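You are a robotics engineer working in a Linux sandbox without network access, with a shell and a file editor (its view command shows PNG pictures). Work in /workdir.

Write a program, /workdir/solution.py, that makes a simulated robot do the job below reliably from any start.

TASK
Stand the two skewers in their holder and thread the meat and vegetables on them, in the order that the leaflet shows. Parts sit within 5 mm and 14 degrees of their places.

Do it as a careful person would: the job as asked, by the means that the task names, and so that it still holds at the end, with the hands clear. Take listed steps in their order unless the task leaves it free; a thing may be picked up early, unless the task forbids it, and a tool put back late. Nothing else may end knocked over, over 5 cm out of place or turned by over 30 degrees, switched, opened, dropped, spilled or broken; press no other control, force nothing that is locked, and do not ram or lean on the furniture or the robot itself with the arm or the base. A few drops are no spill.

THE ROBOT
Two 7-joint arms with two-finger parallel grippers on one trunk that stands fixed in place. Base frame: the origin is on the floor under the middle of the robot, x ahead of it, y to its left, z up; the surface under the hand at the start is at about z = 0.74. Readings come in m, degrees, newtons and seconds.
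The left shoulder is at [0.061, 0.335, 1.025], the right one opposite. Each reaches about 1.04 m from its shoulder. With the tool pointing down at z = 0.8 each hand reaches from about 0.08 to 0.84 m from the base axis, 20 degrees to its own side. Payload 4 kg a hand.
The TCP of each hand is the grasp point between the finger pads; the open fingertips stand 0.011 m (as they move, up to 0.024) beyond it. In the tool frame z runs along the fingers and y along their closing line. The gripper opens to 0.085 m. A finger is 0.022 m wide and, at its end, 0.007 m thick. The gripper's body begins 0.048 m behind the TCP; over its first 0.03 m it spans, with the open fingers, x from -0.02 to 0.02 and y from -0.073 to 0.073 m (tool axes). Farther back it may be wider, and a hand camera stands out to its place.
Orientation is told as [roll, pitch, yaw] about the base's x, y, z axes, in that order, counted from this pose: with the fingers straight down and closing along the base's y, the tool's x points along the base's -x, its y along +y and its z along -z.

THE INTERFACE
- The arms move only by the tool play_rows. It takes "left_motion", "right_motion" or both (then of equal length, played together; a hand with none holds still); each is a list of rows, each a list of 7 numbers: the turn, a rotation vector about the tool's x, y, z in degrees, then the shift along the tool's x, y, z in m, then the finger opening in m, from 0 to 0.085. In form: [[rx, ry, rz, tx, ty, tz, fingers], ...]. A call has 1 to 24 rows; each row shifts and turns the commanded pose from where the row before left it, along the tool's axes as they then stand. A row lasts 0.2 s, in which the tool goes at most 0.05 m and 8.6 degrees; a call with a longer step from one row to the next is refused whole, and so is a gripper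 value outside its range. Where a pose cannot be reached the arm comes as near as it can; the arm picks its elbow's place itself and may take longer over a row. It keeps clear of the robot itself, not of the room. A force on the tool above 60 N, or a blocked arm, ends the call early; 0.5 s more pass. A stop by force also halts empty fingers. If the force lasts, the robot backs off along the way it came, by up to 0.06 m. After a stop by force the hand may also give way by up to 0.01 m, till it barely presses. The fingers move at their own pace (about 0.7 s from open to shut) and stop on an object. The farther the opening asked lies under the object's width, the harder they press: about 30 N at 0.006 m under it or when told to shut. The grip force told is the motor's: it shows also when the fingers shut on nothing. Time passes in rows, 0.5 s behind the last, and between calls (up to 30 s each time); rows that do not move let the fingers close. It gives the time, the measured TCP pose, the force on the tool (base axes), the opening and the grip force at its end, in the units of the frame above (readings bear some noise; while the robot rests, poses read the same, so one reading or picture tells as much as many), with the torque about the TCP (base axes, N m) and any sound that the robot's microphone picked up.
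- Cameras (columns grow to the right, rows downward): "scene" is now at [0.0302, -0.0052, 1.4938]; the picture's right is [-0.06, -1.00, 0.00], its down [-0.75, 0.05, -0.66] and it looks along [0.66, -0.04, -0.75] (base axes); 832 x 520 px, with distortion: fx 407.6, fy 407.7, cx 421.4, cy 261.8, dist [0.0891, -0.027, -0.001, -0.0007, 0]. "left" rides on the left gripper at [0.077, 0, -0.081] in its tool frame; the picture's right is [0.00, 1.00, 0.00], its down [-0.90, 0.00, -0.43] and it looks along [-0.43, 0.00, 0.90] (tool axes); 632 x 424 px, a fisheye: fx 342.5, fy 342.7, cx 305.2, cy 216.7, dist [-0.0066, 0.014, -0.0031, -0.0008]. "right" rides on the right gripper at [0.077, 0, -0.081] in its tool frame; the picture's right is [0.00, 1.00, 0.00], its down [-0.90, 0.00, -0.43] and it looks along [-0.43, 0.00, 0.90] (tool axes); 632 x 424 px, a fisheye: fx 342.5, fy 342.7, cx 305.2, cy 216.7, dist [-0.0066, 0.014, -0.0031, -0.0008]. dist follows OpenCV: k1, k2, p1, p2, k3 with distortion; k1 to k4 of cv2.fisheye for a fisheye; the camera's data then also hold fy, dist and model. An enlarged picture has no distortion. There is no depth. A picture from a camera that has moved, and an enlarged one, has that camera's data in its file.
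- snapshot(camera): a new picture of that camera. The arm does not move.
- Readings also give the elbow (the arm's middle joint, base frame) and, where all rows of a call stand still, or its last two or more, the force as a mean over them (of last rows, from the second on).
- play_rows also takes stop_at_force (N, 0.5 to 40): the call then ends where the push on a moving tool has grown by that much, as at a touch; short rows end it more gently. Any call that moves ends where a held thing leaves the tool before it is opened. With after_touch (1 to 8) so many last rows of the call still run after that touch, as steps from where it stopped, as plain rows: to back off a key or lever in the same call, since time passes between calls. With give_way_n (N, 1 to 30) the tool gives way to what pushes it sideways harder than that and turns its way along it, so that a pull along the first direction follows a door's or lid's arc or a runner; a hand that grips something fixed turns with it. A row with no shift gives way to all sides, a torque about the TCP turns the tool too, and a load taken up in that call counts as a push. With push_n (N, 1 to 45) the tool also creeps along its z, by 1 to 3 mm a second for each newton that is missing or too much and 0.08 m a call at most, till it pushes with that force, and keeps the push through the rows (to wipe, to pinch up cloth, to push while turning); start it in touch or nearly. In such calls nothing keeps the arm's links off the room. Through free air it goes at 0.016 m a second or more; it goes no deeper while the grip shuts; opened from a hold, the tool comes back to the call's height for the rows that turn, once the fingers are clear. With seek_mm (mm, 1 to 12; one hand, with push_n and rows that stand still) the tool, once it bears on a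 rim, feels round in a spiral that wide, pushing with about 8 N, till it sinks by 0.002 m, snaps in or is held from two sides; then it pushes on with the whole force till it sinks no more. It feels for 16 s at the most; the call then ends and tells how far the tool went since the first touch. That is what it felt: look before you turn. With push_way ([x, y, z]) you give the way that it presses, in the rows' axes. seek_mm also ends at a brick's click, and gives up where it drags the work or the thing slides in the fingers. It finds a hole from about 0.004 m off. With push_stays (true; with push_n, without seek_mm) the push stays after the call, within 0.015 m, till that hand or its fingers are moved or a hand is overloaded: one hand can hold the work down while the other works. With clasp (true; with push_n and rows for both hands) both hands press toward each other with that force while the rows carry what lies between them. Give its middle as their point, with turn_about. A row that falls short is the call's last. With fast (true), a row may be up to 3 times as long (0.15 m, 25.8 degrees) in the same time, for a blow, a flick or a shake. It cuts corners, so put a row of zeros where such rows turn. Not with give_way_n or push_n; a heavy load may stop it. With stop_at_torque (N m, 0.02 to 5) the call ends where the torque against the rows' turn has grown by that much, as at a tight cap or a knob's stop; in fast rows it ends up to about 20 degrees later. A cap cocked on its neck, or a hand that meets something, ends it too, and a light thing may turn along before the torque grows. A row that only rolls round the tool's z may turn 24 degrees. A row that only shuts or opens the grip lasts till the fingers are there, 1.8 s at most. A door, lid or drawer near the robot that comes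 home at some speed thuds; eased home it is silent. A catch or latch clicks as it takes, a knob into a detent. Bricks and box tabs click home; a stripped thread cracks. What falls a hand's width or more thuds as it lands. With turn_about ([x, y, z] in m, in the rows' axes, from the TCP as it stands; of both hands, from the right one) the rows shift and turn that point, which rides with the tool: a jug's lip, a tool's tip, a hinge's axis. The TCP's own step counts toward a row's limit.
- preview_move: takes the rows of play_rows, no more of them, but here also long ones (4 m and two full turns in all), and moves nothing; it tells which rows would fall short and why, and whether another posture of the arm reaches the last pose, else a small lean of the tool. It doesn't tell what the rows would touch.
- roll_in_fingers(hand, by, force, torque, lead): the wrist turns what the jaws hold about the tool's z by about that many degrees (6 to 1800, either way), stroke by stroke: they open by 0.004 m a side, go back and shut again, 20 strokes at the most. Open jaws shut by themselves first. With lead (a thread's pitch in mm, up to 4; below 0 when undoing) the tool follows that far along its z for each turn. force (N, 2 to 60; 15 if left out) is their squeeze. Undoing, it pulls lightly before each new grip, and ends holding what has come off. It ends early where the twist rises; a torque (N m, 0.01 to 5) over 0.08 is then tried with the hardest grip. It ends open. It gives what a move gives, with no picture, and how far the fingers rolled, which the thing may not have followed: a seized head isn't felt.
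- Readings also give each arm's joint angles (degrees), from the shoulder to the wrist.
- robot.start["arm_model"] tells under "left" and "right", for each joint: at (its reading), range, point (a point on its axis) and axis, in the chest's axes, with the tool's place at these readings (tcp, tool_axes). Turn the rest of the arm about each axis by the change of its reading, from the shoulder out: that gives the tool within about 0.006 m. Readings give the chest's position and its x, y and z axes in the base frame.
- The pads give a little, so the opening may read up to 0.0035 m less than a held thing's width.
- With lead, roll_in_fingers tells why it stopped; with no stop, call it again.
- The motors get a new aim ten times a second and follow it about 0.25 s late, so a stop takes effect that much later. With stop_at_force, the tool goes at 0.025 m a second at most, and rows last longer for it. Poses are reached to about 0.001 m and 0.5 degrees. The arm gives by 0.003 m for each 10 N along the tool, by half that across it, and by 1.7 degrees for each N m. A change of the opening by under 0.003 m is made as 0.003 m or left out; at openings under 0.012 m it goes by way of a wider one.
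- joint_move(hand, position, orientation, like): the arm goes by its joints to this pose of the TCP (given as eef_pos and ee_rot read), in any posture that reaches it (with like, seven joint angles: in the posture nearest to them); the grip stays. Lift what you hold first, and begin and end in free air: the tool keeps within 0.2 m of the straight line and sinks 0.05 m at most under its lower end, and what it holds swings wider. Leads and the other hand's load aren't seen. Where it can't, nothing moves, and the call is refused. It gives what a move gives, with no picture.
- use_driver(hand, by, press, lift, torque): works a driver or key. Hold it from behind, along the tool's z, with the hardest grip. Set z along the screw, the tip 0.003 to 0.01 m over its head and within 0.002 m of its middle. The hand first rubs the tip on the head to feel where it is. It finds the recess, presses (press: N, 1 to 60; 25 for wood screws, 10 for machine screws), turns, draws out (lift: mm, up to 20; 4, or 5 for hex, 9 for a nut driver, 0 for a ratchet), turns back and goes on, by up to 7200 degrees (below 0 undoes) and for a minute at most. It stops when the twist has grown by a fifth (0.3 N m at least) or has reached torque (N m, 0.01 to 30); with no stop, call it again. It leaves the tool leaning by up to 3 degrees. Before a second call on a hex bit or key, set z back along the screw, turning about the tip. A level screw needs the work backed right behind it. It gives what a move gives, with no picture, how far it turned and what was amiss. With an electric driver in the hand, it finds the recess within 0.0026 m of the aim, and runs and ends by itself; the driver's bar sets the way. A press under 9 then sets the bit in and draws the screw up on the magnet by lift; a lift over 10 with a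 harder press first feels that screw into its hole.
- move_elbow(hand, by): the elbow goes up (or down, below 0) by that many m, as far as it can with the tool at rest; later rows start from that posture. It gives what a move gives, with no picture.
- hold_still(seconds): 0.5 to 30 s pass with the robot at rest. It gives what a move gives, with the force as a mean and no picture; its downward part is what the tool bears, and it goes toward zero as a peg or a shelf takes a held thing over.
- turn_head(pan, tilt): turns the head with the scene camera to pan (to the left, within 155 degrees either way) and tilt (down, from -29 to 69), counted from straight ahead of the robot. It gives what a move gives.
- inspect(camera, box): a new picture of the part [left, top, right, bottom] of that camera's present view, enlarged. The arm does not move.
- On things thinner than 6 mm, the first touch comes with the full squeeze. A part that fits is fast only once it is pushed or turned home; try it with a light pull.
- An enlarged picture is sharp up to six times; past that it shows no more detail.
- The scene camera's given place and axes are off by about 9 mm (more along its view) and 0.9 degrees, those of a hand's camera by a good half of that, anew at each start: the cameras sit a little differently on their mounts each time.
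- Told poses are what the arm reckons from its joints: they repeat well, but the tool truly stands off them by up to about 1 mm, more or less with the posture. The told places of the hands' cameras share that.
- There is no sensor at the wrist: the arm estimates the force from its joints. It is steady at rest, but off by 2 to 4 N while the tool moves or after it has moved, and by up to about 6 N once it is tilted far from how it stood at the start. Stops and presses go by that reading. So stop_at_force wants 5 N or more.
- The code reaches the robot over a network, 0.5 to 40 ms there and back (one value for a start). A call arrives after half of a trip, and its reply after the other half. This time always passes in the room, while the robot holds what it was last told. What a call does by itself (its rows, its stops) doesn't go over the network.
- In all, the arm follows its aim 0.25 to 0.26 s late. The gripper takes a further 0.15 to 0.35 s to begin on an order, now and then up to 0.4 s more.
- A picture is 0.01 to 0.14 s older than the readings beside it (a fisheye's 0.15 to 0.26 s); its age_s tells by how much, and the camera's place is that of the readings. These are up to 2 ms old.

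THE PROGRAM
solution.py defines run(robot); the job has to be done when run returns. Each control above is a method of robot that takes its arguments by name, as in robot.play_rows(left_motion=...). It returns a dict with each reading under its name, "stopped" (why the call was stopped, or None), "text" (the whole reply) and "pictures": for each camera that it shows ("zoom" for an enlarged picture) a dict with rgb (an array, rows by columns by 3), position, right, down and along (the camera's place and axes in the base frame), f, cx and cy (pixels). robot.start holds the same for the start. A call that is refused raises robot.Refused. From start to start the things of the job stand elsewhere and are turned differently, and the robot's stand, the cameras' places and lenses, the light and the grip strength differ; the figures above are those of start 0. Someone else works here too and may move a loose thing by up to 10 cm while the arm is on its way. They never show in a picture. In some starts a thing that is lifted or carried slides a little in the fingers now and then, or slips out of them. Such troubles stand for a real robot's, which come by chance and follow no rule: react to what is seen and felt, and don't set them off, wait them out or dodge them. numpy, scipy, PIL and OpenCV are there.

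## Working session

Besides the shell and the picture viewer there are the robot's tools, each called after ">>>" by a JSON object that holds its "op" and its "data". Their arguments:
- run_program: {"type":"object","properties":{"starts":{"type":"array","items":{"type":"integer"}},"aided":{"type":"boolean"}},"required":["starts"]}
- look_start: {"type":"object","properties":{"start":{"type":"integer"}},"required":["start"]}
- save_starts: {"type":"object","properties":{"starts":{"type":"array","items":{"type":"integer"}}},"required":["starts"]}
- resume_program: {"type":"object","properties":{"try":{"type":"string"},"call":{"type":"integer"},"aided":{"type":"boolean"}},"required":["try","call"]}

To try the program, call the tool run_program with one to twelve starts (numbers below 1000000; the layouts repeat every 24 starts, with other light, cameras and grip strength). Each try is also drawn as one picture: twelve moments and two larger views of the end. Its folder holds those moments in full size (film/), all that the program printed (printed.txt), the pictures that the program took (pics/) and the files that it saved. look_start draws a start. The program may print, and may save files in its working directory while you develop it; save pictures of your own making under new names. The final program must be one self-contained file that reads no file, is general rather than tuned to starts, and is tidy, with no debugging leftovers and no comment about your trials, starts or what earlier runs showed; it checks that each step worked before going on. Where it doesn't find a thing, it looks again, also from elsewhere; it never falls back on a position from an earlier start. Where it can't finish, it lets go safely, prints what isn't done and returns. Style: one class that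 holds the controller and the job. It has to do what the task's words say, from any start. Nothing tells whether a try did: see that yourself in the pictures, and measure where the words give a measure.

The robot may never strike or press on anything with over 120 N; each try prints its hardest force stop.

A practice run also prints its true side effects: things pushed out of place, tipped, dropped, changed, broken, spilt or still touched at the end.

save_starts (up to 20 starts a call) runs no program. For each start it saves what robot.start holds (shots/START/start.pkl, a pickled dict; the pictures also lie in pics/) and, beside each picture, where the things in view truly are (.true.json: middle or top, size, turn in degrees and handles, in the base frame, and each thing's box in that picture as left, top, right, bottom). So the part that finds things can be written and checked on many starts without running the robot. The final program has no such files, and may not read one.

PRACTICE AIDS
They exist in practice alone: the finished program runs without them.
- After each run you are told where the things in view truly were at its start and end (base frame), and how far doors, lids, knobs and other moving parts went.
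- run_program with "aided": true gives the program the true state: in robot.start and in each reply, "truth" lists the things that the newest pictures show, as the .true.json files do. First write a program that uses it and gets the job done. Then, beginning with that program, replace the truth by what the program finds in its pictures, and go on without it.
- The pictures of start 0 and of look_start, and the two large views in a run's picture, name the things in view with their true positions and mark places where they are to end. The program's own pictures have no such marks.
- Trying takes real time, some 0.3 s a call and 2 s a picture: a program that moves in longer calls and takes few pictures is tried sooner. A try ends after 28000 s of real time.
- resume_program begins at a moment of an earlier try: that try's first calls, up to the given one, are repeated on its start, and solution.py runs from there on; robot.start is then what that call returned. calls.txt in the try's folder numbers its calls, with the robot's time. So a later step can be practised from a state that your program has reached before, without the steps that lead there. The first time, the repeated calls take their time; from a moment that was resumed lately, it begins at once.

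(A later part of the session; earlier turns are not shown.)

```bash
cd /workdir && sed -n 980,1500p src/core.py; cat src/devwrap.py
```

```text
        """Grasps after which the piece can be put down flat, the surest first."""
        hole = piece.axes[:, 2]
        lines = [piece.axes[:, 0], piece.axes[:, 1]]
        if piece.kind == 'tomato':
            lines += [unit(lines[0] + lines[1]), unit(lines[0] - lines[1])]
        if not piece.flat and angle(hole, UP) > 5:
            level = unit(np.cross(hole, UP))
            if piece.kind == 'tomato' or np.abs(level @ piece.axes).max() > .93:
                lines.append(level)
        grasps = []
        for line, sign, tilt, aside in product(lines, (1, -1), (-25, -15, 0, 15, 30, 45, 60, 68), (0, .005, -.005)):
            roll = np.degrees(np.arcsin(sign * line[2]))
            angles = np.array([bearing(sign * line) - 90, roll, tilt])
            x, _, z = hole @ axes(np.r_[0, 0, 0, angles])
            upright = (np.degrees(np.arctan2(x, -z)) + 68) % 180 - 68
            lean = abs(upright - np.clip(upright, -20, 65))
            grasp = self.grasp(hand, piece, angles, heights, aside) if abs(roll) < 38 and lean < 13 else None
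            if grasp and grasp.hold > -.001:
                grasp.put_tilt = np.clip(upright, -20, 65)
                grasp.cost = (abs(tilt - 15) / 40 + abs(roll) / 20 + lean / 8 + abs(aside) / .005
                              + max(0, .006 - grasp.hold) / .0012 + self.random.random() * self.failures)
                grasps.append(grasp)
        return sorted(grasps, key=lambda grasp: grasp.cost)

    def in_the_way(self):
        """The cells that are to be kept free of pieces: round the holder and the skewers' blades."""
        area = self.holder_area((-.08, -.15), (.3, .15))
        for skewer in self.skewers:
            area |= footprint(skewer.middle + skewer.way * (GRIP_AT - HANDLE / 2), .058)
        return area

    def stagings(self, hand, piece):
        """Free, level places and turns at which a hand could take a piece for threading."""
        heights = self.heights(piece)
        level = cv2.dilate(heights, disc(17)) == cv2.erode(heights, disc(17))
        level &= (heights <= BOARD) & (cv2.dilate(self.in_the_way().astype(np.uint8), disc(6)) == 0)
        spots = self.on_holder(lattice((-.17, -.36), (.07, .36), .02))
        best = self.on_holder((-.07, .22 * SIDE[hand]))
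        spots = sorted(spots[lookup(level, spots)], key=lambda spot: np.linalg.norm(spot - best))
        for spot, turn in product(spots, (45, 20, 70, -5)):
            staged = SimpleNamespace(kind=piece.kind, axes=spin(UP, 180 - turn * SIDE[hand]),
                                     centre=lifted(spot, lookup(heights, spot) + FOOD[piece.kind][0][2]))
            margins = [self.threading_grasp(hand, SimpleNamespace(**{**vars(staged), 'centre': staged.centre + (x, y, 0)}),
                                            heights) for x, y in ((.01, .01), (.01, -.01), (-.01, .01), (-.01, -.01))]
            if all(margins):
                yield staged

    def put_poses(self, grasp, piece, staged, heights):
        """The poses at which a grasped piece stands just over a staging place."""
        tool = axes(grasp.pose)
        level = axes(np.r_[0, 0, 0, 0, 0, grasp.put_tilt])
        turned = level @ tool.T @ piece.axes
        for flip in (0, 180):
            yaw = bearing(staged.axes[:, 0]) - bearing(turned[:, 0]) + flip
            pose = np.r_[staged.centre, near_turn(yaw, self.easy_yaw(grasp.hand, staged.centre)), 0, grasp.put_tilt]
            pose[:3] -= axes(pose) @ ((piece.centre - grasp.pose[:3]) @ tool)
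            pose[2] += extent(piece.kind, turned[2]) - FOOD[piece.kind][0][2] + .0012
            if self.comfortable(grasp.hand, pose):
                short = .0015 - clearance(heights, pose, gripper(grasp.opening, grasp.width))
                if short < .005:
                    yield shifted(pose, UP * max(short, 0))

    def carried(self, piece, pose):
        return (piece.centre - pose[:3]) @ axes(pose) + lattice((-.016,) * 3, (.016,) * 3, .016)

    def plan_move(self, piece, taker):
        """A grasp and a pose at which to put the piece down, so that the taker can thread it."""
        stagings = list(self.stagings(taker, piece))
        if self.failures:
            stagings = stagings[self.random.integers(len(stagings) // 3 + 1):]
        for radius in (.022, .012):
            heights = self.heights(piece, radius)
            grasps = self.moving_grasps(taker, piece, heights)[:25] + self.moving_grasps(OTHER[taker], piece, heights)[:25]
            for grasp in sorted(grasps, key=lambda grasp: grasp.cost + (grasp.hand != taker)):
                body = gripper(grasp.opening)
                joints = self.reachable(grasp.hand, grasp.pose, body)
                if joints is None:
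                    continue
                body = np.vstack([body, self.carried(piece, grasp.pose)])
                poses = (pose for staged in stagings for pose in self.put_poses(grasp, piece, staged, heights))
                for pose, _ in zip(poses, range(8)):
                    if self.reachable(grasp.hand, pose, body, self.hover(grasp.pose), joints) is not None:
                        return grasp, pose
        raise RuntimeError('there is no way to move the %s' % piece.kind)

    def pinch(self, hand, width):
        """Shuts the fingers bit by bit till they hold a soft piece without denting it."""
        opening = width + .0003
        self.fingers(hand, opening)
        while self.now[hand + '_grip_force'] < 3.9:
            closer = opening - np.clip((5.4 - self.now[hand + '_grip_force']) / 3000, .0005, .0017)
            if closer < width - .009:
                raise RuntimeError('the %s hand found nothing to hold' % hand)
            self.fingers(hand, opening + .0032, closer)
            opening = closer

    def take(self, piece, grasp):
        """Goes over a piece, makes sure that it is still there, goes down and pinches it."""
        hand = grasp.hand
        self.go(hand, self.hover(grasp.pose), grasp.opening)
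        seen = self.sight(self.zoom(hand, piece.centre, .035), piece.kind, piece.centre, .028)
        centre, turned = self.fit_piece(piece.kind, [seen], piece.centre, [piece.axes], 1.2)
        line = unit(centre - seen.view.place)
        shift = centre - piece.centre
        shift -= line * shift[2] / line[2]
        if np.linalg.norm(shift) > .005 or abs(turned[:, 0] @ piece.axes[:, 0]) < .97:
            raise RuntimeError('the %s has moved' % piece.kind)
        piece.centre, grasp.pose = piece.centre + shift, shifted(grasp.pose, shift)
        if self.move(hand, [grasp.pose], touch=9) and self.pose(hand)[2] > grasp.pose[2] + .003:
            raise RuntimeError('the fingers met something on their way to the %s' % piece.kind)
        self.settle(hand, grasp.pose)
        self.pinch(hand, grasp.width)
        self.held[hand] = SimpleNamespace(home=self.pose(hand), opening=grasp.opening,
                                          points=self.carried(piece, grasp.pose))
        self.pieces = [other for other in self.pieces if other is not piece]

    def put(self, hand, pose):
        """Sets down what a hand holds and rises from it."""
        self.go(hand, self.hover(pose))
        for _ in range(2):
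            if not self.move(hand, [pose], touch=5.5) or self.pose(hand)[2] < pose[2] + .008:
                break
        self.fingers(hand, self.held.pop(hand).opening + .003)
        self.move(hand, [self.hover(self.pose(hand))])

    def relocate(self, piece, taker):
        grasp, pose = self.plan_move(piece, taker)
        self.park(OTHER[grasp.hand])
        planned = grasp.pose
        self.take(piece, grasp)
        self.move(grasp.hand, [self.hover(grasp.pose)], step=.025)
        self.put(grasp.hand, shifted(pose, UP * (grasp.pose[2] - planned[2])))

    # ---- Standing the skewers ------------------------------------------------------------------

    @staticmethod
    def fit_handle(sights, middle, way, flat_to=None):
        """Fits a handle's middle and direction to its outlines, if need be within a plane."""
        sides = [(s.view.place, tangents(s.view, s.outline, 90, s.within)) for s in sights]
        normals = np.vstack([plane for _, plane in sides])

        def changed(change):
            return middle + change[:3] / 1000, unit(way + change[3:] / 25)

        def misses(change):
            centre, direction = changed(change)
            along = np.abs(normals @ direction)
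            reach = HANDLE / 2 * along + HANDLE_RADIUS * np.sqrt(1 - np.minimum(along, 1) ** 2)
            held = [] if flat_to is None else [20 * change[:3] @ flat_to, 20 * change[3:] @ flat_to]
            return np.r_[(gaps(sides, centre) + reach) / .0007, change * .02, change[3:] @ way, held]

        change = least_squares(misses, np.zeros(6), loss='soft_l1').x
        return changed(least_squares(misses, change, loss='cauchy').x)

    def examine_skewer(self, skewer):
        """Looks at a lying skewer from both sides; gives the point on its blade to take it by."""
        hand = min(SIDE, key=lambda hand: np.linalg.norm(skewer.middle - SHOULDER[hand]))
        across = np.cross(UP, skewer.way)
        ends = [skewer.middle + skewer.way * along for along in (-HANDLE / 2, HANDLE / 2, .09)]
        offsets = [across * a + skewer.way * b + UP * .18 for a, b in ((.07, 0), (-.07, 0), (0, .03), (.04, -.05), (-.04, .05))]
        sights = []
        for _ in self.viewpoints(hand, skewer.middle + skewer.way * .03, offsets):
            sights.append(self.silhouette(self.zoom(hand, ends, .028), 'handle', ends[:2], .022))
            if len(sights) == 2:
                break
        else:
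            raise RuntimeError('there is no way to look at the skewer')
        middle, way = self.fit_handle(sights, skewer.middle, skewer.way)
        point = middle + way * (GRIP_AT - HANDLE / 2)
        found = [self.blade_near(seen.view, point, way) for seen in sights]
        point = crossing([s.view.place for s in sights], [unit(p - s.view.place) for p, s in zip(found, sights)])
        skewer.middle, skewer.way = middle, unit(point - middle)
        self.park(hand)
        return point

    @staticmethod
    def blade_near(view, point, way):
        strength, found = stripe(view, point - way * .014, point + way * .014, np.arange(.0025, .007, .0005), .005)
        if strength < .05:
            raise RuntimeError('the blade is not where it was')
        return found

    def hanging(self, hand, socket, yaw, point, way, height):
        """The pose at which a held skewer (point and way in the tool's frame) stands over a socket."""
        pose = np.r_[0, 0, 0, yaw, 0, np.degrees(np.arctan2(way[0], -way[2]))]
        pose[:3] = lifted(self.sockets[socket], height + GRIP_AT) - axes(pose) @ point
        return pose

    def showing_yaw(self, hand, socket):
        """The yaw at which the scene camera sees a hanging skewer beside the hand."""
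        return 180 + bearing(self.sockets[socket]) - 65 * SIDE[hand]

    def plan_skewer(self, skewer, point):
        heights = self.heights(skewer)
        sockets = [socket for socket in SIDE if socket not in self.standing]
        jobs = [(socket, socket) for socket in sockets] + [(OTHER[socket], socket) for socket in sockets]
        for (hand, socket), (tilt, depth) in product(jobs, ((-20, .008), (-20, .005), (-10, .004), (-3, .003))):
            yaw = near_turn(bearing(skewer.way) + 180, self.easy_yaw(hand, point))
            pose = np.r_[point, yaw, 0, tilt]
            pose[:3] -= axes(pose)[:, 2] * (fingertip(BLADE_WIDE) - depth)
            if not self.comfortable(hand, pose) or clearance(heights, pose, gripper(.024, BLADE_WIDE)) < .0015:
                continue
            held_at, way = (point - pose[:3]) @ axes(pose), skewer.way @ axes(pose)
            along = held_at + np.outer(np.arange(-GRIP_AT, LENGTH - GRIP_AT, .012), way)
            points = (along[:, None] + .008 * np.vstack([np.eye(3), -np.eye(3)])).reshape(-1, 3)
            joints = self.reachable(hand, pose, gripper(.024))
            shown = self.hanging(hand, socket, self.showing_yaw(hand, socket), held_at, way, RIM + .025)
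            if joints is not None and self.route(hand, shown, np.vstack([gripper(BLADE_WIDE), points]),
                                                 heights, self.hover(pose), joints):
                return SimpleNamespace(hand=hand, socket=socket, pose=pose, point=held_at, way=way, points=points)
        raise RuntimeError('there is no way to take the skewer')

    def stand(self, skewer):
        """Takes a skewer by its blade, swings it upright and lowers its handle into a socket."""
        point = self.examine_skewer(skewer)
        plan = self.plan_skewer(skewer, point)
        hand, socket = plan.hand, plan.socket
        self.go(hand, self.hover(plan.pose), .024)
        ahead = point + skewer.way * .03
        if np.linalg.norm(self.blade_near(self.zoom(hand, ahead, .03), ahead, skewer.way) - ahead) > .004:
            raise RuntimeError('the skewer has moved')
        if self.move(hand, [plan.pose], touch=9) and self.pose(hand)[2] > plan.pose[2] + .002:
            raise RuntimeError('the fingers met something on their way to the skewer')
        self.fingers(hand, 0)
        width = self.now[hand + '_grip_width']
        if not .0013 < width < .008:
            raise RuntimeError('the fingers did not shut on the blade')
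        self.held[hand] = SimpleNamespace(home=self.pose(hand), opening=.024, points=plan.points)
        self.skewers = [other for other in self.skewers if other is not skewer]
        self.move(hand, [self.hover(plan.pose)], step=.025)

        self.go(hand, self.hanging(hand, socket, self.showing_yaw(hand, socket), plan.point, plan.way, RIM + .025))
        point, way = self.skewer_in_hand(hand, plan.point, plan.way)
        by_edges = self.now[hand + '_grip_width'] > (BLADE_WIDE + BLADE_THIN) / 2
        yaw = 180 + self.holder[2] - (0 if by_edges else 90 * SIDE[hand])
        self.go(hand, self.hanging(hand, socket, yaw, point, way, RIM + .02))
        self.insert(hand, self.hanging(hand, socket, yaw, point, way, PLATE))

        del self.held[hand]
        self.fingers(hand, .03)
        self.back_off(hand)
        self.standing.add(socket)
        self.park(hand)
        handle = lifted(self.sockets[socket], RIM + .009)
        view = self.zoom('scene', handle, .05)
        front = handle + unit((view.place - handle) * (1, 1, 0)) * HANDLE_RADIUS + lattice((0, -.003, -.003), (0, .003, .003), .001)
        if coloured(sample(view, self.classes(view), front[None], False), 'handle', 'chicken', 'rest').mean() < .6:
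            self.standing.remove(socket)
            raise RuntimeError('the skewer does not stand in its socket')

    def skewer_in_hand(self, hand, point, way):
        """Measures with the scene camera how a hanging skewer lies in the fingers."""
        pose = self.pose(hand)
        tool = axes(pose)
        middle = pose[:3] + tool @ (point - way * (GRIP_AT - HANDLE / 2))
        ends = [middle + tool @ way * along for along in (-HANDLE / 2, HANDLE / 2)]
< truncated lines 257-265 >
...seated):
        """Lowers a handle to the socket's floor, trying round about if it meets the rim."""
        for x, y in ((0, 0), (.0025, 0), (-.0025, 0), (0, .0025), (0, -.0025)):
            over = shifted(seated, (x, y, RIM - PLATE + .008))
            self.move(hand, [over])
            self.settle(hand, over)
            touched = self.move(hand, [shifted(seated, (x, y, -.004))], touch=7)
            if self.pose(hand)[2] < seated[2] + .012 or not touched:
                return
        raise RuntimeError('the handle does not go into the socket')

    def back_off(self, hand):
        pose = self.pose(hand)
        self.move(hand, [shifted(pose, UP * .012 - unit(axes(pose)[:, 2] * (1, 1, 0)) * .07)], step=.025)

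    # ---- Threading -----------------------------------------------------------------------------

    def threading_pose(self, hand, position):
        return np.r_[position, 180 + self.holder[2] - 90 * SIDE[hand], 0, THREAD_TILT]

    def find_blade(self, hand):
        """Measures the top of a standing blade with the hand turned as it is for threading."""
        line = [lifted(self.sockets[hand], TIP - below) for below in (.04, .014)]
        origins, directions = [], []
        for aside in (.028, -.028):
            x, y = self.on_holder((aside, (SOCKET_OFFSET + .062) * SIDE[hand]))
            self.go(hand, self.threading_pose(hand, (x, y, TIP - .035)), OPEN)
            view = self.zoom(hand, line, .016)
            sideways = abs(unit((line[0] - view.place)[:2]) @ spin(UP, self.holder[2])[:2, 0])
            width = BLADE_WIDE * sideways + BLADE_THIN * np.sqrt(1 - sideways ** 2)
            strength, point = stripe(view, *line, width + np.array([-.0004, 0, .0004]), .005)
            if strength < .03:
                raise RuntimeError('the %s blade is not to be seen' % hand)
            origins.append(view.place)
            directions.append(unit(point - view.place))
        self.blades[hand] = crossing(origins, directions)[:2]
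        if np.linalg.norm(self.blades[hand] - self.sockets[hand]) > .006:
            del self.blades[hand]
            raise RuntimeError('the %s blade is not over its socket' % hand)

    def slot_in_hand(self, hand, kind, expected):
        """The middle of a held piece's slot, in the tool's frame, if it is as high as expected."""
        pose = self.pose(hand)
        mouth = pose[:3] + axes(pose) @ expected
        centre = mouth - UP * FOOD[kind][0][2]
        seen = self.sight(self.zoom(hand, centre, .028), kind, centre, .028)
        if seen.slot is None:
            raise RuntimeError('the slot of the held %s is not to be seen' % kind)
        corners = [at_height(seen.view.place, ray(seen.view, pixel), mouth[2]) for pixel in cv2.convexHull(seen.slot)[:, 0]]
        middle = cv2.minAreaRect(np.float32(corners)[:, :2] * 1000)[0]
        return (lifted(np.array(middle) / 1000, mouth[2]) - pose[:3]) @ axes(pose)

    def thread(self, piece, grasp):
        """Takes a piece from the side, lowers it over the tip and leads it down to its seat."""
        hand, kind, thickness = grasp.hand, piece.kind, 2 * FOOD[piece.kind][0][2]
        self.take(piece, grasp)
        pose = self.pose(hand)
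        slot = self.slot_in_hand(hand, kind, (piece.centre + UP * thickness / 2 - pose[:3]) @ axes(pose))
        self.move(hand, [self.hover(pose)], step=.025)

        def with_bottom_at(z):
            goal = self.threading_pose(hand, lifted(self.blades[hand], z + thickness))
            return shifted(goal, -axes(goal) @ slot)

        def slide():
            return self.slot_in_hand(hand, kind, slot) - slot

        self.go(hand, with_bottom_at(TIP + .03))
        self.move(hand, [with_bottom_at(TIP + .004)])
        self.settle(hand, with_bottom_at(TIP + .004))
        if np.linalg.norm(slide()) > .0007:
            raise RuntimeError('the %s has slid in the fingers' % kind)
        for depth in (.005, .013):
            self.held[hand].on_blade = depth > .01
            touched = self.move(hand, [with_bottom_at(TIP - depth)], touch=5.5, step=.003)
            if np.linalg.norm(slide()) > .0012 or (touched and self.pose(hand)[2] > with_bottom_at(TIP - depth)[2] + .002):
                self.move(hand, [with_bottom_at(TIP + .02)], step=.01)
                del self.blades[hand]
                raise RuntimeError('the tip missed the slot of the %s' % kind)
        seat = with_bottom_at(self.stack_top(hand) + .0015)
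        try:
            for _ in range(3):
                if not self.move(hand, [seat], touch=7, step=.005) or self.pose(hand)[2] < seat[2] + .008:
                    break
        except RuntimeError as trouble:
            print(trouble)
        self.held.pop(hand, None)
        self.fingers(hand, grasp.opening + .008)
        self.back_off(hand)
        top = lifted(self.blades[hand], self.stack_top(hand) + thickness)
        view = self.zoom(hand, top, .03)
        beside = top + np.array([(x, y, 0) for x in (-.008, -.006, .006, .008) for y in (-.006, -.002, .002, .006)])
        if coloured(sample(view, self.classes(view), beside[None], False), kind).mean() < .5:
            raise RuntimeError('the %s is not on its seat' % kind)
        self.threaded[hand].append(kind)

    # ---- The job -------------------------------------------------------------------------------

    def taker(self, piece):
        """The hand that is to thread a piece."""
        hands = [hand for hand in SIDE if piece.kind in RECIPE[hand]]
        return max(hands, key=lambda hand: SIDE[hand] * (piece.centre[1] - self.holder[1]))

    def advance_skewer(self):
        """Moves one piece out of the way, or else stands one skewer."""
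        self.survey('skewer')
        area = self.in_the_way()
        blocking = [piece for piece in self.pieces if lookup(area, piece.centre)]
        if blocking and self.failures % 4 < 3:
            piece = sorted(blocking, key=lambda piece: piece.centre[0])[self.failures % len(blocking)]
            self.examine(piece)
            self.relocate(piece, self.taker(piece))
        else:
            self.stand(sorted(self.skewers, key=lambda s: -s.middle[0])[self.failures % len(self.skewers)])

    def advance_piece(self, hand, kind):
        """Threads a piece of a kind, or else lays one so that it can be threaded."""
        self.survey(kind)
        if hand not in self.blades:
            self.find_blade(hand)
            self.park(hand)
        best = self.on_holder((-.07, .22 * SIDE[hand]))
        pieces = sorted((p for p in self.pieces if p.kind == kind), key=lambda p: np.linalg.norm(p.centre[:2] - best))
        piece = pieces[self.failures // 3 % len(pieces)]
        self.examine(piece)
        grasp = self.threading_grasp(hand, piece, self.heights(piece)) if piece.flat else None
        if grasp:
            self.park(OTHER[hand])
        if grasp and self.reachable(hand, grasp.pose, gripper(grasp.opening)) is not None:
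            self.thread(piece, grasp)
        else:
            self.relocate(piece, hand)

    def recover(self):
        """Puts back what a hand holds, or lets go and rises."""
        for hand in SIDE:
            try:
                if hand in self.held:
                    self.move(hand, [shifted(self.pose(hand), UP * .025)])
                    self.put(hand, shifted(self.held[hand].home, UP * .001))
            except RuntimeError as trouble:
                print(trouble)
            if hand not in self.held and self.pose(hand)[2] < TABLE + .09:
                self.fingers(hand, max(self.opening[hand], min(OPEN, self.now[hand + '_grip_width'] + .008)))
                self.move(hand, [self.hover(self.pose(hand))])

    def persist(self, done, step, *arguments):
        """Repeats a step till something is done; tells whether it was."""
        self.failures = 0
        for _ in range(24):
            if done() or self.failures > 9:
                break
            try:
                if self.failures:
                    self.recover()
                step(*arguments)
            except (RuntimeError, self.robot.Refused) as trouble:
                print(trouble)
                self.failures += 1
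        return done()

    def cook(self):
        """Does the job's steps in order; gives what isn't done, or None."""
        if not self.persist(lambda: bool(self.sockets), self.prepare):
            return 'the holder was not found, so nothing is done'
        for count in (1, 2):
            if not self.persist(lambda: len(self.standing) >= count, self.advance_skewer):
                return 'only %d of the skewers stand, and no food is threaded' % len(self.standing)
        for layer, hand in product(range(5), SIDE):
            if not self.persist(lambda: len(self.threaded[hand]) > layer, self.advance_piece, hand, RECIPE[hand][layer]):
                return 'not threaded: %s' % {h: RECIPE[h][len(self.threaded[h]):] for h in SIDE}
        return None

    def run(self):
        undone = self.cook()
        try:
            self.recover()
            for hand in SIDE:
                self.park(hand)
        except (RuntimeError, self.robot.Refused) as trouble:
            print(trouble)
        print('Not done: ' + undone if undone else 'Both skewers stand and are threaded.')


def run(robot):
    Cook(robot).run()


# ======================= dev wrapper (not part of the final program) =======================
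import contextlib as _cl, pickle as _pk, time as _tm, traceback as _tb, copy as _cp, builtins as _bi
np.set_printoptions(suppress=True, precision=4, linewidth=200)
_LOG = []; _T0 = _tm.time(); _OPT = {}
def _fmt(v):
    if isinstance(v, SimpleNamespace):
        return '{' + ' '.join('%s=%s' % (k, _fmt(x)) for k, x in vars(v).items() if k in ('kind', 'centre', 'flat', 'hand', 'pose', 'hold', 'width', 'cost', 'put_tilt', 'middle', 'way', 'socket', 'camera') and not (k == 'centre' and hasattr(v, 'rgb'))) + (' tilt=%.0f yaw=%.0f' % (angle(v.axes[:, 2], UP), bearing(v.axes[:, 0])) if hasattr(v, 'kind') and v.axes is not None else '') + '}'
    if isinstance(v, np.ndarray):
        if v.shape == (6,): return '[%.1f %.1f %.1f|%.0f %.0f %.0f]' % (*(v[:3] * 1e3), *v[3:])
        return '[' + ' '.join('%.1f' % x for x in v.ravel() * 1e3) + ']' if v.size <= 3 else 'arr'
    if isinstance(v, (list, tuple)): return '(' + ', '.join(_fmt(x) for x in v[:12]) + ')'
    return '%.4f' % v if isinstance(v, float) else str(v)
def _wrap(name, after=None, before=True):
    f = getattr(Cook, name)
    def g(self, *a, **k):
        if before: print('%.0f/%.0f > %s' % (self.now['t'], _tm.time() - _T0, name), *[_fmt(x) for x in a])
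        r = f(self, *a, **k)
        if after: after(self, r, *a, **k)
        return r
    setattr(Cook, name, g)
def _truth(self, name, near):
    T = [t for t in getattr(self, '_tr', None) or [] if name in t['name']]
    if not T: return ''
    t = min(T, key=lambda t: np.linalg.norm(np.array(t['centre']) - near)); return 'TRUE %s err %s yaw %s tilt %s' % (t['centre'], _fmt(near - t['centre']), t['yaw'], t['tilt'])
def _pic(self, r, *a, **k):
    v = _cp.copy(r); v.rgb = None; v.classes = None; _LOG.append(dict(view=v, t=self.now['t'], white=self.whites.get(r.camera)))
    print('   pic', len(_LOG) - 1, r.camera, r.rgb.shape[:2])
def _mv(self, r, hand, way, touch=None, step=.045):
    e = self.pose(hand) - way[-1]; n = self.now
    extra = [l for l in n['text'].split('\n') if not l.startswith(('t:', 'left_', 'right_', 'chest', 'head')) and 'allow a turn' not in l and not l.startswith('stop')]
    print('   mv %.0f' % n['t'], hand[0], len(way), _fmt(way[-1]), 'err', _fmt(e[:3]), 'q', np.round(self.joints(hand)).astype(int), 'ey %.2f' % n[hand + '_elbow'][1], 'g %.1f %.1f' % (n[hand + '_grip_width'] * 1e3, n[hand + '_grip_force']), n['stopped'] or '', extra or '')
def _play(self, r, hand, rows, **k):
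    n = self.now
    if n['stopped'] or any(w in n['text'] for w in ('out of reach', 'leant', 'thud', 'sound')): print('   !!', [l for l in n['text'].split('\n') if not l.startswith(('t:', 'left_', 'right_', 'chest', 'head')) and 'allow a turn' not in l], 'F', n[hand + '_wrist_force'])
_wrap('snapshot', _pic, False); _wrap('zoom', _pic, False); _wrap('move', _mv, False); _wrap('play', _play, False)
_wrap('fingers', lambda s, r, h, *o: print('   fingers', h[0], _fmt(o), s.now[h + '_grip_width'], s.now[h + '_grip_force']), False)
_wrap('raise_elbow', lambda s, r, h: r and print('   elbow %.0f' % s.now['t'], h, np.round(s.joints(h)).astype(int), s.now[h + '_elbow']), False)
_wrap('prepare', lambda s, r: print('  holder', s.holder, s.sockets, {c: _fmt(m[0] - (0 if c == 'scene' else CAMERA_PLACE)) for c, m in s.mounts.items()}, s.whites))
_wrap('survey', lambda s, r, w: print('  ', ' '.join('%s%s' % (p.kind[:2], np.round(p.centre[:2] * 1e3).astype(int)) for p in s.pieces), _fmt(s.skewers)))
_wrap('examine', lambda s, r, p: print('  ', _fmt(p), _truth(s, p.kind, p.centre)))
_wrap('examine_skewer', lambda s, r, k: print('  ', _fmt(k), _fmt(r), _truth(s, 'beech', k.middle + k.way * (LENGTH - HANDLE) / 2)))
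for _n in ('plan_move', 'plan_skewer', 'skewer_in_hand'): _wrap(_n, lambda s, r, *a: print('  %.0f ->' % (_tm.time() - _T0), _fmt(r)))
_wrap('slot_in_hand', lambda s, r, h, k, e: print('   slot', _fmt(r), 'change', _fmt(r - e), _truth(s, k, s.pose(h)[:3] + axes(s.pose(h)) @ r - UP * FOOD[k][0][2])), False)
_wrap('find_blade', lambda s, r, h: print('  blade', _fmt(s.blades[h]), 'vs socket', _fmt(s.blades[h] - s.sockets[h])))
for _n in ('take', 'put', 'thread', 'stand', 'insert', 'recover'): _wrap(_n)
_stripe = stripe
def stripe(view, start, end, widths, span):
    r = _stripe(view, start, end, widths, span)
    if len(widths) > 2: print('   stripe %.3f' % r[0], _fmt(r[1] - (start + end) / 2))
    return r
class _Spy:
    def __init__(s, robot): s.r = robot; s.start = robot.start; s.Refused = robot.Refused; s.cook = None
    def __getattr__(s, n):
        f = getattr(s.r, n)
        def g(**k):
            r = f(**k)
            if n in ('snapshot', 'inspect') and r.get('truth'): s.cook._tr = r['truth']
            return r
        return g
_persist = Cook.persist
def _p(self, done, step, *a):
    if _OPT.get('stop') and _OPT['stop'](self): return False
    def st(*a):
        try: step(*a)
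        except RuntimeError as e: _TROUBLE.append('%.0f %s' % (self.now['t'], e)); print('TROUBLE', end=' '); raise
    return _persist(self, done, st, *a)
Cook.persist = _p; _TROUBLE = []
def run(robot):
    spy = _Spy(robot); c = spy.cook = Cook(spy); err = ''
    with open('out.txt', 'w', buffering=1) as f, _cl.redirect_stdout(f):
        try: c.run()
        except BaseException: err = _tb.format_exc(); print(err)
        finally: _pk.dump(_LOG, open('views.pkl', 'wb'))
    print('t %.0f real %.0f pics %d' % (c.now['t'], _tm.time() - _T0, len(_LOG)), 'standing', len(c.standing), 'threaded', [len(v) for v in c.threaded.values()], _TROUBLE[:14], err[-400:])
```

```bash
cd /workdir && sed -n 1228,1250p src/core.py; ls; ls runs | tail -20; tail -3 solution.py
```

```text
            raise RuntimeError('the skewer does not stand in its socket')

    def skewer_in_hand(self, hand, point, way):
        """Measures with the scene camera how a hanging skewer lies in the fingers."""
        pose = self.pose(hand)
        tool = axes(pose)
        middle = pose[:3] + tool @ (point - way * (GRIP_AT - HANDLE / 2))
        ends = [middle + tool @ way * along for along in (-HANDLE / 2, HANDLE / 2)]
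        seen = self.silhouette(self.zoom('scene', ends, .035), 'handle', ends, .026)
        found, direction = self.fit_handle([seen], middle, tool @ way, tool[:, 1])
        if np.linalg.norm(found - middle) < .002 and angle(direction, tool @ way) < 2:
            return point, way
        if np.linalg.norm(found - middle) > .018 or angle(direction, tool @ way) > 18:
            raise RuntimeError('the skewer has slid too far in the fingers')
        return (found + direction * (GRIP_AT - HANDLE / 2) - pose[:3]) @ tool, direction @ tool

    def insert(self, hand, seated):
        """Lowers a handle to the socket's floor, trying round about if it meets the rim."""
        for x, y in ((0, 0), (.0025, 0), (-.0025, 0), (0, .0025), (0, -.0025)):
            over = shifted(seated, (x, y, RIM - PLATE + .008))
            self.move(hand, [over])
            self.settle(hand, over)
            touched = self.move(hand, [shifted(seated, (x, y, -.004))], touch=7)
b.sh
cal1.py
cal2.py
cal3.py
cal4.py
col.py
data.py
dev
g1.py
g2.py
geo.py
kin.py
mm.py
mont.py
pc1.py
pc2.py
pc3.py
pc4.py
pics
room.py
runs
shots
so1.py
solution.py
src
start0
sv1.py
sw.py
tr.py
v
003_start0
004_start0
005_start0
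006_start0
007_start0
008_start0
008_start24
009_start0
009_start24
009_start48
010_start1
010_start17
010_start19
010_start2
010_start20
010_start21
010_start4
010_start7
        finally: _pk.dump(_LOG, open('views.pkl', 'wb'))
    print('t %.0f real %.0f pics %d' % (c.now['t'], _tm.time() - _T0, len(_LOG)), 'standing', len(c.standing), 'threaded', [len(v) for v in c.threaded.values()], _TROUBLE[:14], err[-400:])
_OPT['stop']=lambda s: len(s.threaded['right'])>=1 or s.now['t']>400
```

View /workdir/start0/pics/000_scene.png

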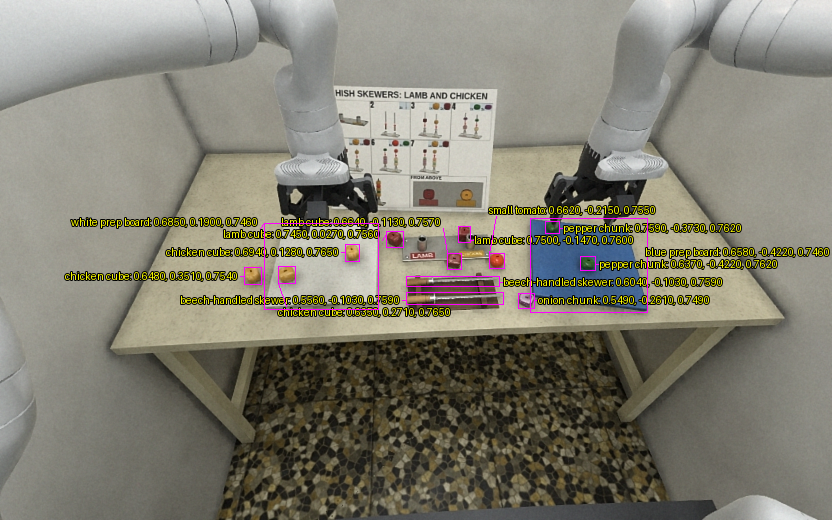

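>>> {"op": "run_program", "data": {"starts": [0,1], "aided": true}}

```text
start 0: the program ran to its end; ended at 259 s after 207 calls; force stops 0; side effects: none; picture: runs/011_start0/film.png
truly, at the start (base frame, m): beech-handled skewer middle [0.556, -0.103, 0.759], turned 180.0 degrees; beech-handled skewer middle [0.604, -0.103, 0.759], turned -180.0 degrees; lamb cube middle [0.664, -0.113, 0.757], turned 77.0 degrees; onion chunk middle [0.549, -0.261, 0.749], turned -118.0 degrees; lamb cube middle [0.745, 0.027, 0.756], turned -131.0 degrees; pepper chunk middle [0.637, -0.422, 0.762], turned 78.0 degrees; lamb cube middle [0.75, -0.147, 0.76], turned -10.0 degrees; chicken cube middle [0.648, 0.351, 0.754], turned -158.0 degrees; pepper chunk middle [0.759, -0.373, 0.762], turned 10.0 degrees; chicken cube middle [0.694, 0.128, 0.765], turned -167.0 degrees; small tomato middle [0.662, -0.215, 0.755], turned -83.0 degrees; chicken cube middle [0.635, 0.271, 0.765], turned 111.0 degrees; blue prep board middle [0.658, -0.422, 0.746], turned -102.0 degrees; white prep board middle [0.685, 0.19, 0.746], turned -90.0 degrees
truly, at the end (base frame, m): beech-handled skewer middle [0.556, -0.103, 0.759], turned 180.0 degrees; beech-handled skewer middle [0.604, -0.103, 0.759], turned -180.0 degrees; lamb cube middle [0.664, -0.113, 0.757], turned 77.0 degrees; onion chunk middle [0.549, -0.261, 0.749], turned -118.0 degrees; lamb cube middle [0.745, 0.027, 0.756], turned -131.0 degrees; pepper chunk middle [0.637, -0.422, 0.762], turned 78.0 degrees; lamb cube middle [0.75, -0.147, 0.76], turned -10.0 degrees; chicken cube middle [0.648, 0.351, 0.754], turned -158.0 degrees; pepper chunk middle [0.759, -0.373, 0.762], turned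 10.0 degrees; chicken cube middle [0.694, 0.128, 0.765], turned -167.0 degrees; small tomato middle [0.662, -0.215, 0.755], turned -83.0 degrees; chicken cube middle [0.635, 0.271, 0.765], turned 111.0 degrees; blue prep board middle [0.658, -0.422, 0.746], turned -102.0 degrees; white prep board middle [0.685, 0.19, 0.746], turned -90.0 degrees
t 259 real 456 pics 94 standing 0 threaded [0, 0] ['57 too few views to calibrate the cameras', '79 too few views to calibrate the cameras', '101 too few views to calibrate the cameras', '123 too few views to calibrate the cameras', '145 too few views to calibrate the cameras', '166 too few views to calibrate the cameras', '189 too few views to calibrate the cameras', '212 too few views to calibrate the cameras', '235 too few views to calibrate the cameras', '259 too few views to calibrate the cameras']

start 1: the program ran to its end; ended at 723 s after 422 calls; force stops 0; side effects: none; picture: runs/011_start1/film.png
truly, at the start (base frame, m): beech-handled skewer middle [0.556, -0.053, 0.759], turned 180.0 degrees; beech-handled skewer middle [0.604, -0.053, 0.759], turned -180.0 degrees; lamb cube middle [0.666, -0.036, 0.757], turned -9.0 degrees; onion chunk middle [0.504, -0.185, 0.749], turned 142.0 degrees; lamb cube middle [0.75, 0.182, 0.766], turned 56.0 degrees; pepper chunk middle [0.598, -0.254, 0.755], turned -84.0 degrees; lamb cube middle [0.694, 0.245, 0.766], turned 115.0 degrees; chicken cube middle [0.685, 0.392, 0.754], turned -2.0 degrees; pepper chunk middle [0.775, -0.341, 0.762], turned -165.0 degrees; chicken cube middle [0.815, 0.091, 0.754], turned 75.0 degrees; small tomato middle [0.757, -0.095, 0.76], turned -167.0 degrees; chicken cube middle [0.628, 0.103, 0.758],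 turned 91.0 degrees; white prep board middle [0.685, 0.24, 0.746], turned -90.0 degrees
truly, at the end (base frame, m): beech-handled skewer middle [0.554, -0.054, 0.759], turned 179.0 degrees; beech-handled skewer middle [0.605, -0.055, 0.759], turned -179.0 degrees; lamb cube middle [0.648, 0.168, 0.766], turned -11.0 degrees; onion chunk middle [0.504, -0.185, 0.749], turned 142.0 degrees; lamb cube middle [0.75, 0.182, 0.766], turned 56.0 degrees; pepper chunk middle [0.598, -0.254, 0.755], turned -84.0 degrees; lamb cube middle [0.694, 0.245, 0.766], turned 115.0 degrees; chicken cube middle [0.685, 0.392, 0.754], turned -2.0 degrees; pepper chunk middle [0.775, -0.341, 0.762], turned -165.0 degrees; chicken cube middle [0.608, 0.228, 0.765], turned -161.0 degrees; small tomato middle [0.671, -0.291, 0.766], turned 45.0 degrees; chicken cube middle [0.628, 0.103, 0.758], turned 91.0 degrees; blue prep board middle [0.661, -0.38, 0.746], turned -83.0 degrees; white prep board middle [0.685, 0.24, 0.746], turned -90.0 degrees
t 723 real 991 pics 84 standing 0 threaded [0, 0] ['236 the handle does not go into the socket', '307 the handle does not go into the socket', '388 the handle does not go into the socket', '439 the left arm has no free way', '488 the left arm has no free way', '565 the handle does not go into the socket', '571 there is no way to look at the skewer', '643 the handle does not go into the socket', '654 there is no way to look at the skewer', '704 the left arm has no free way']
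```

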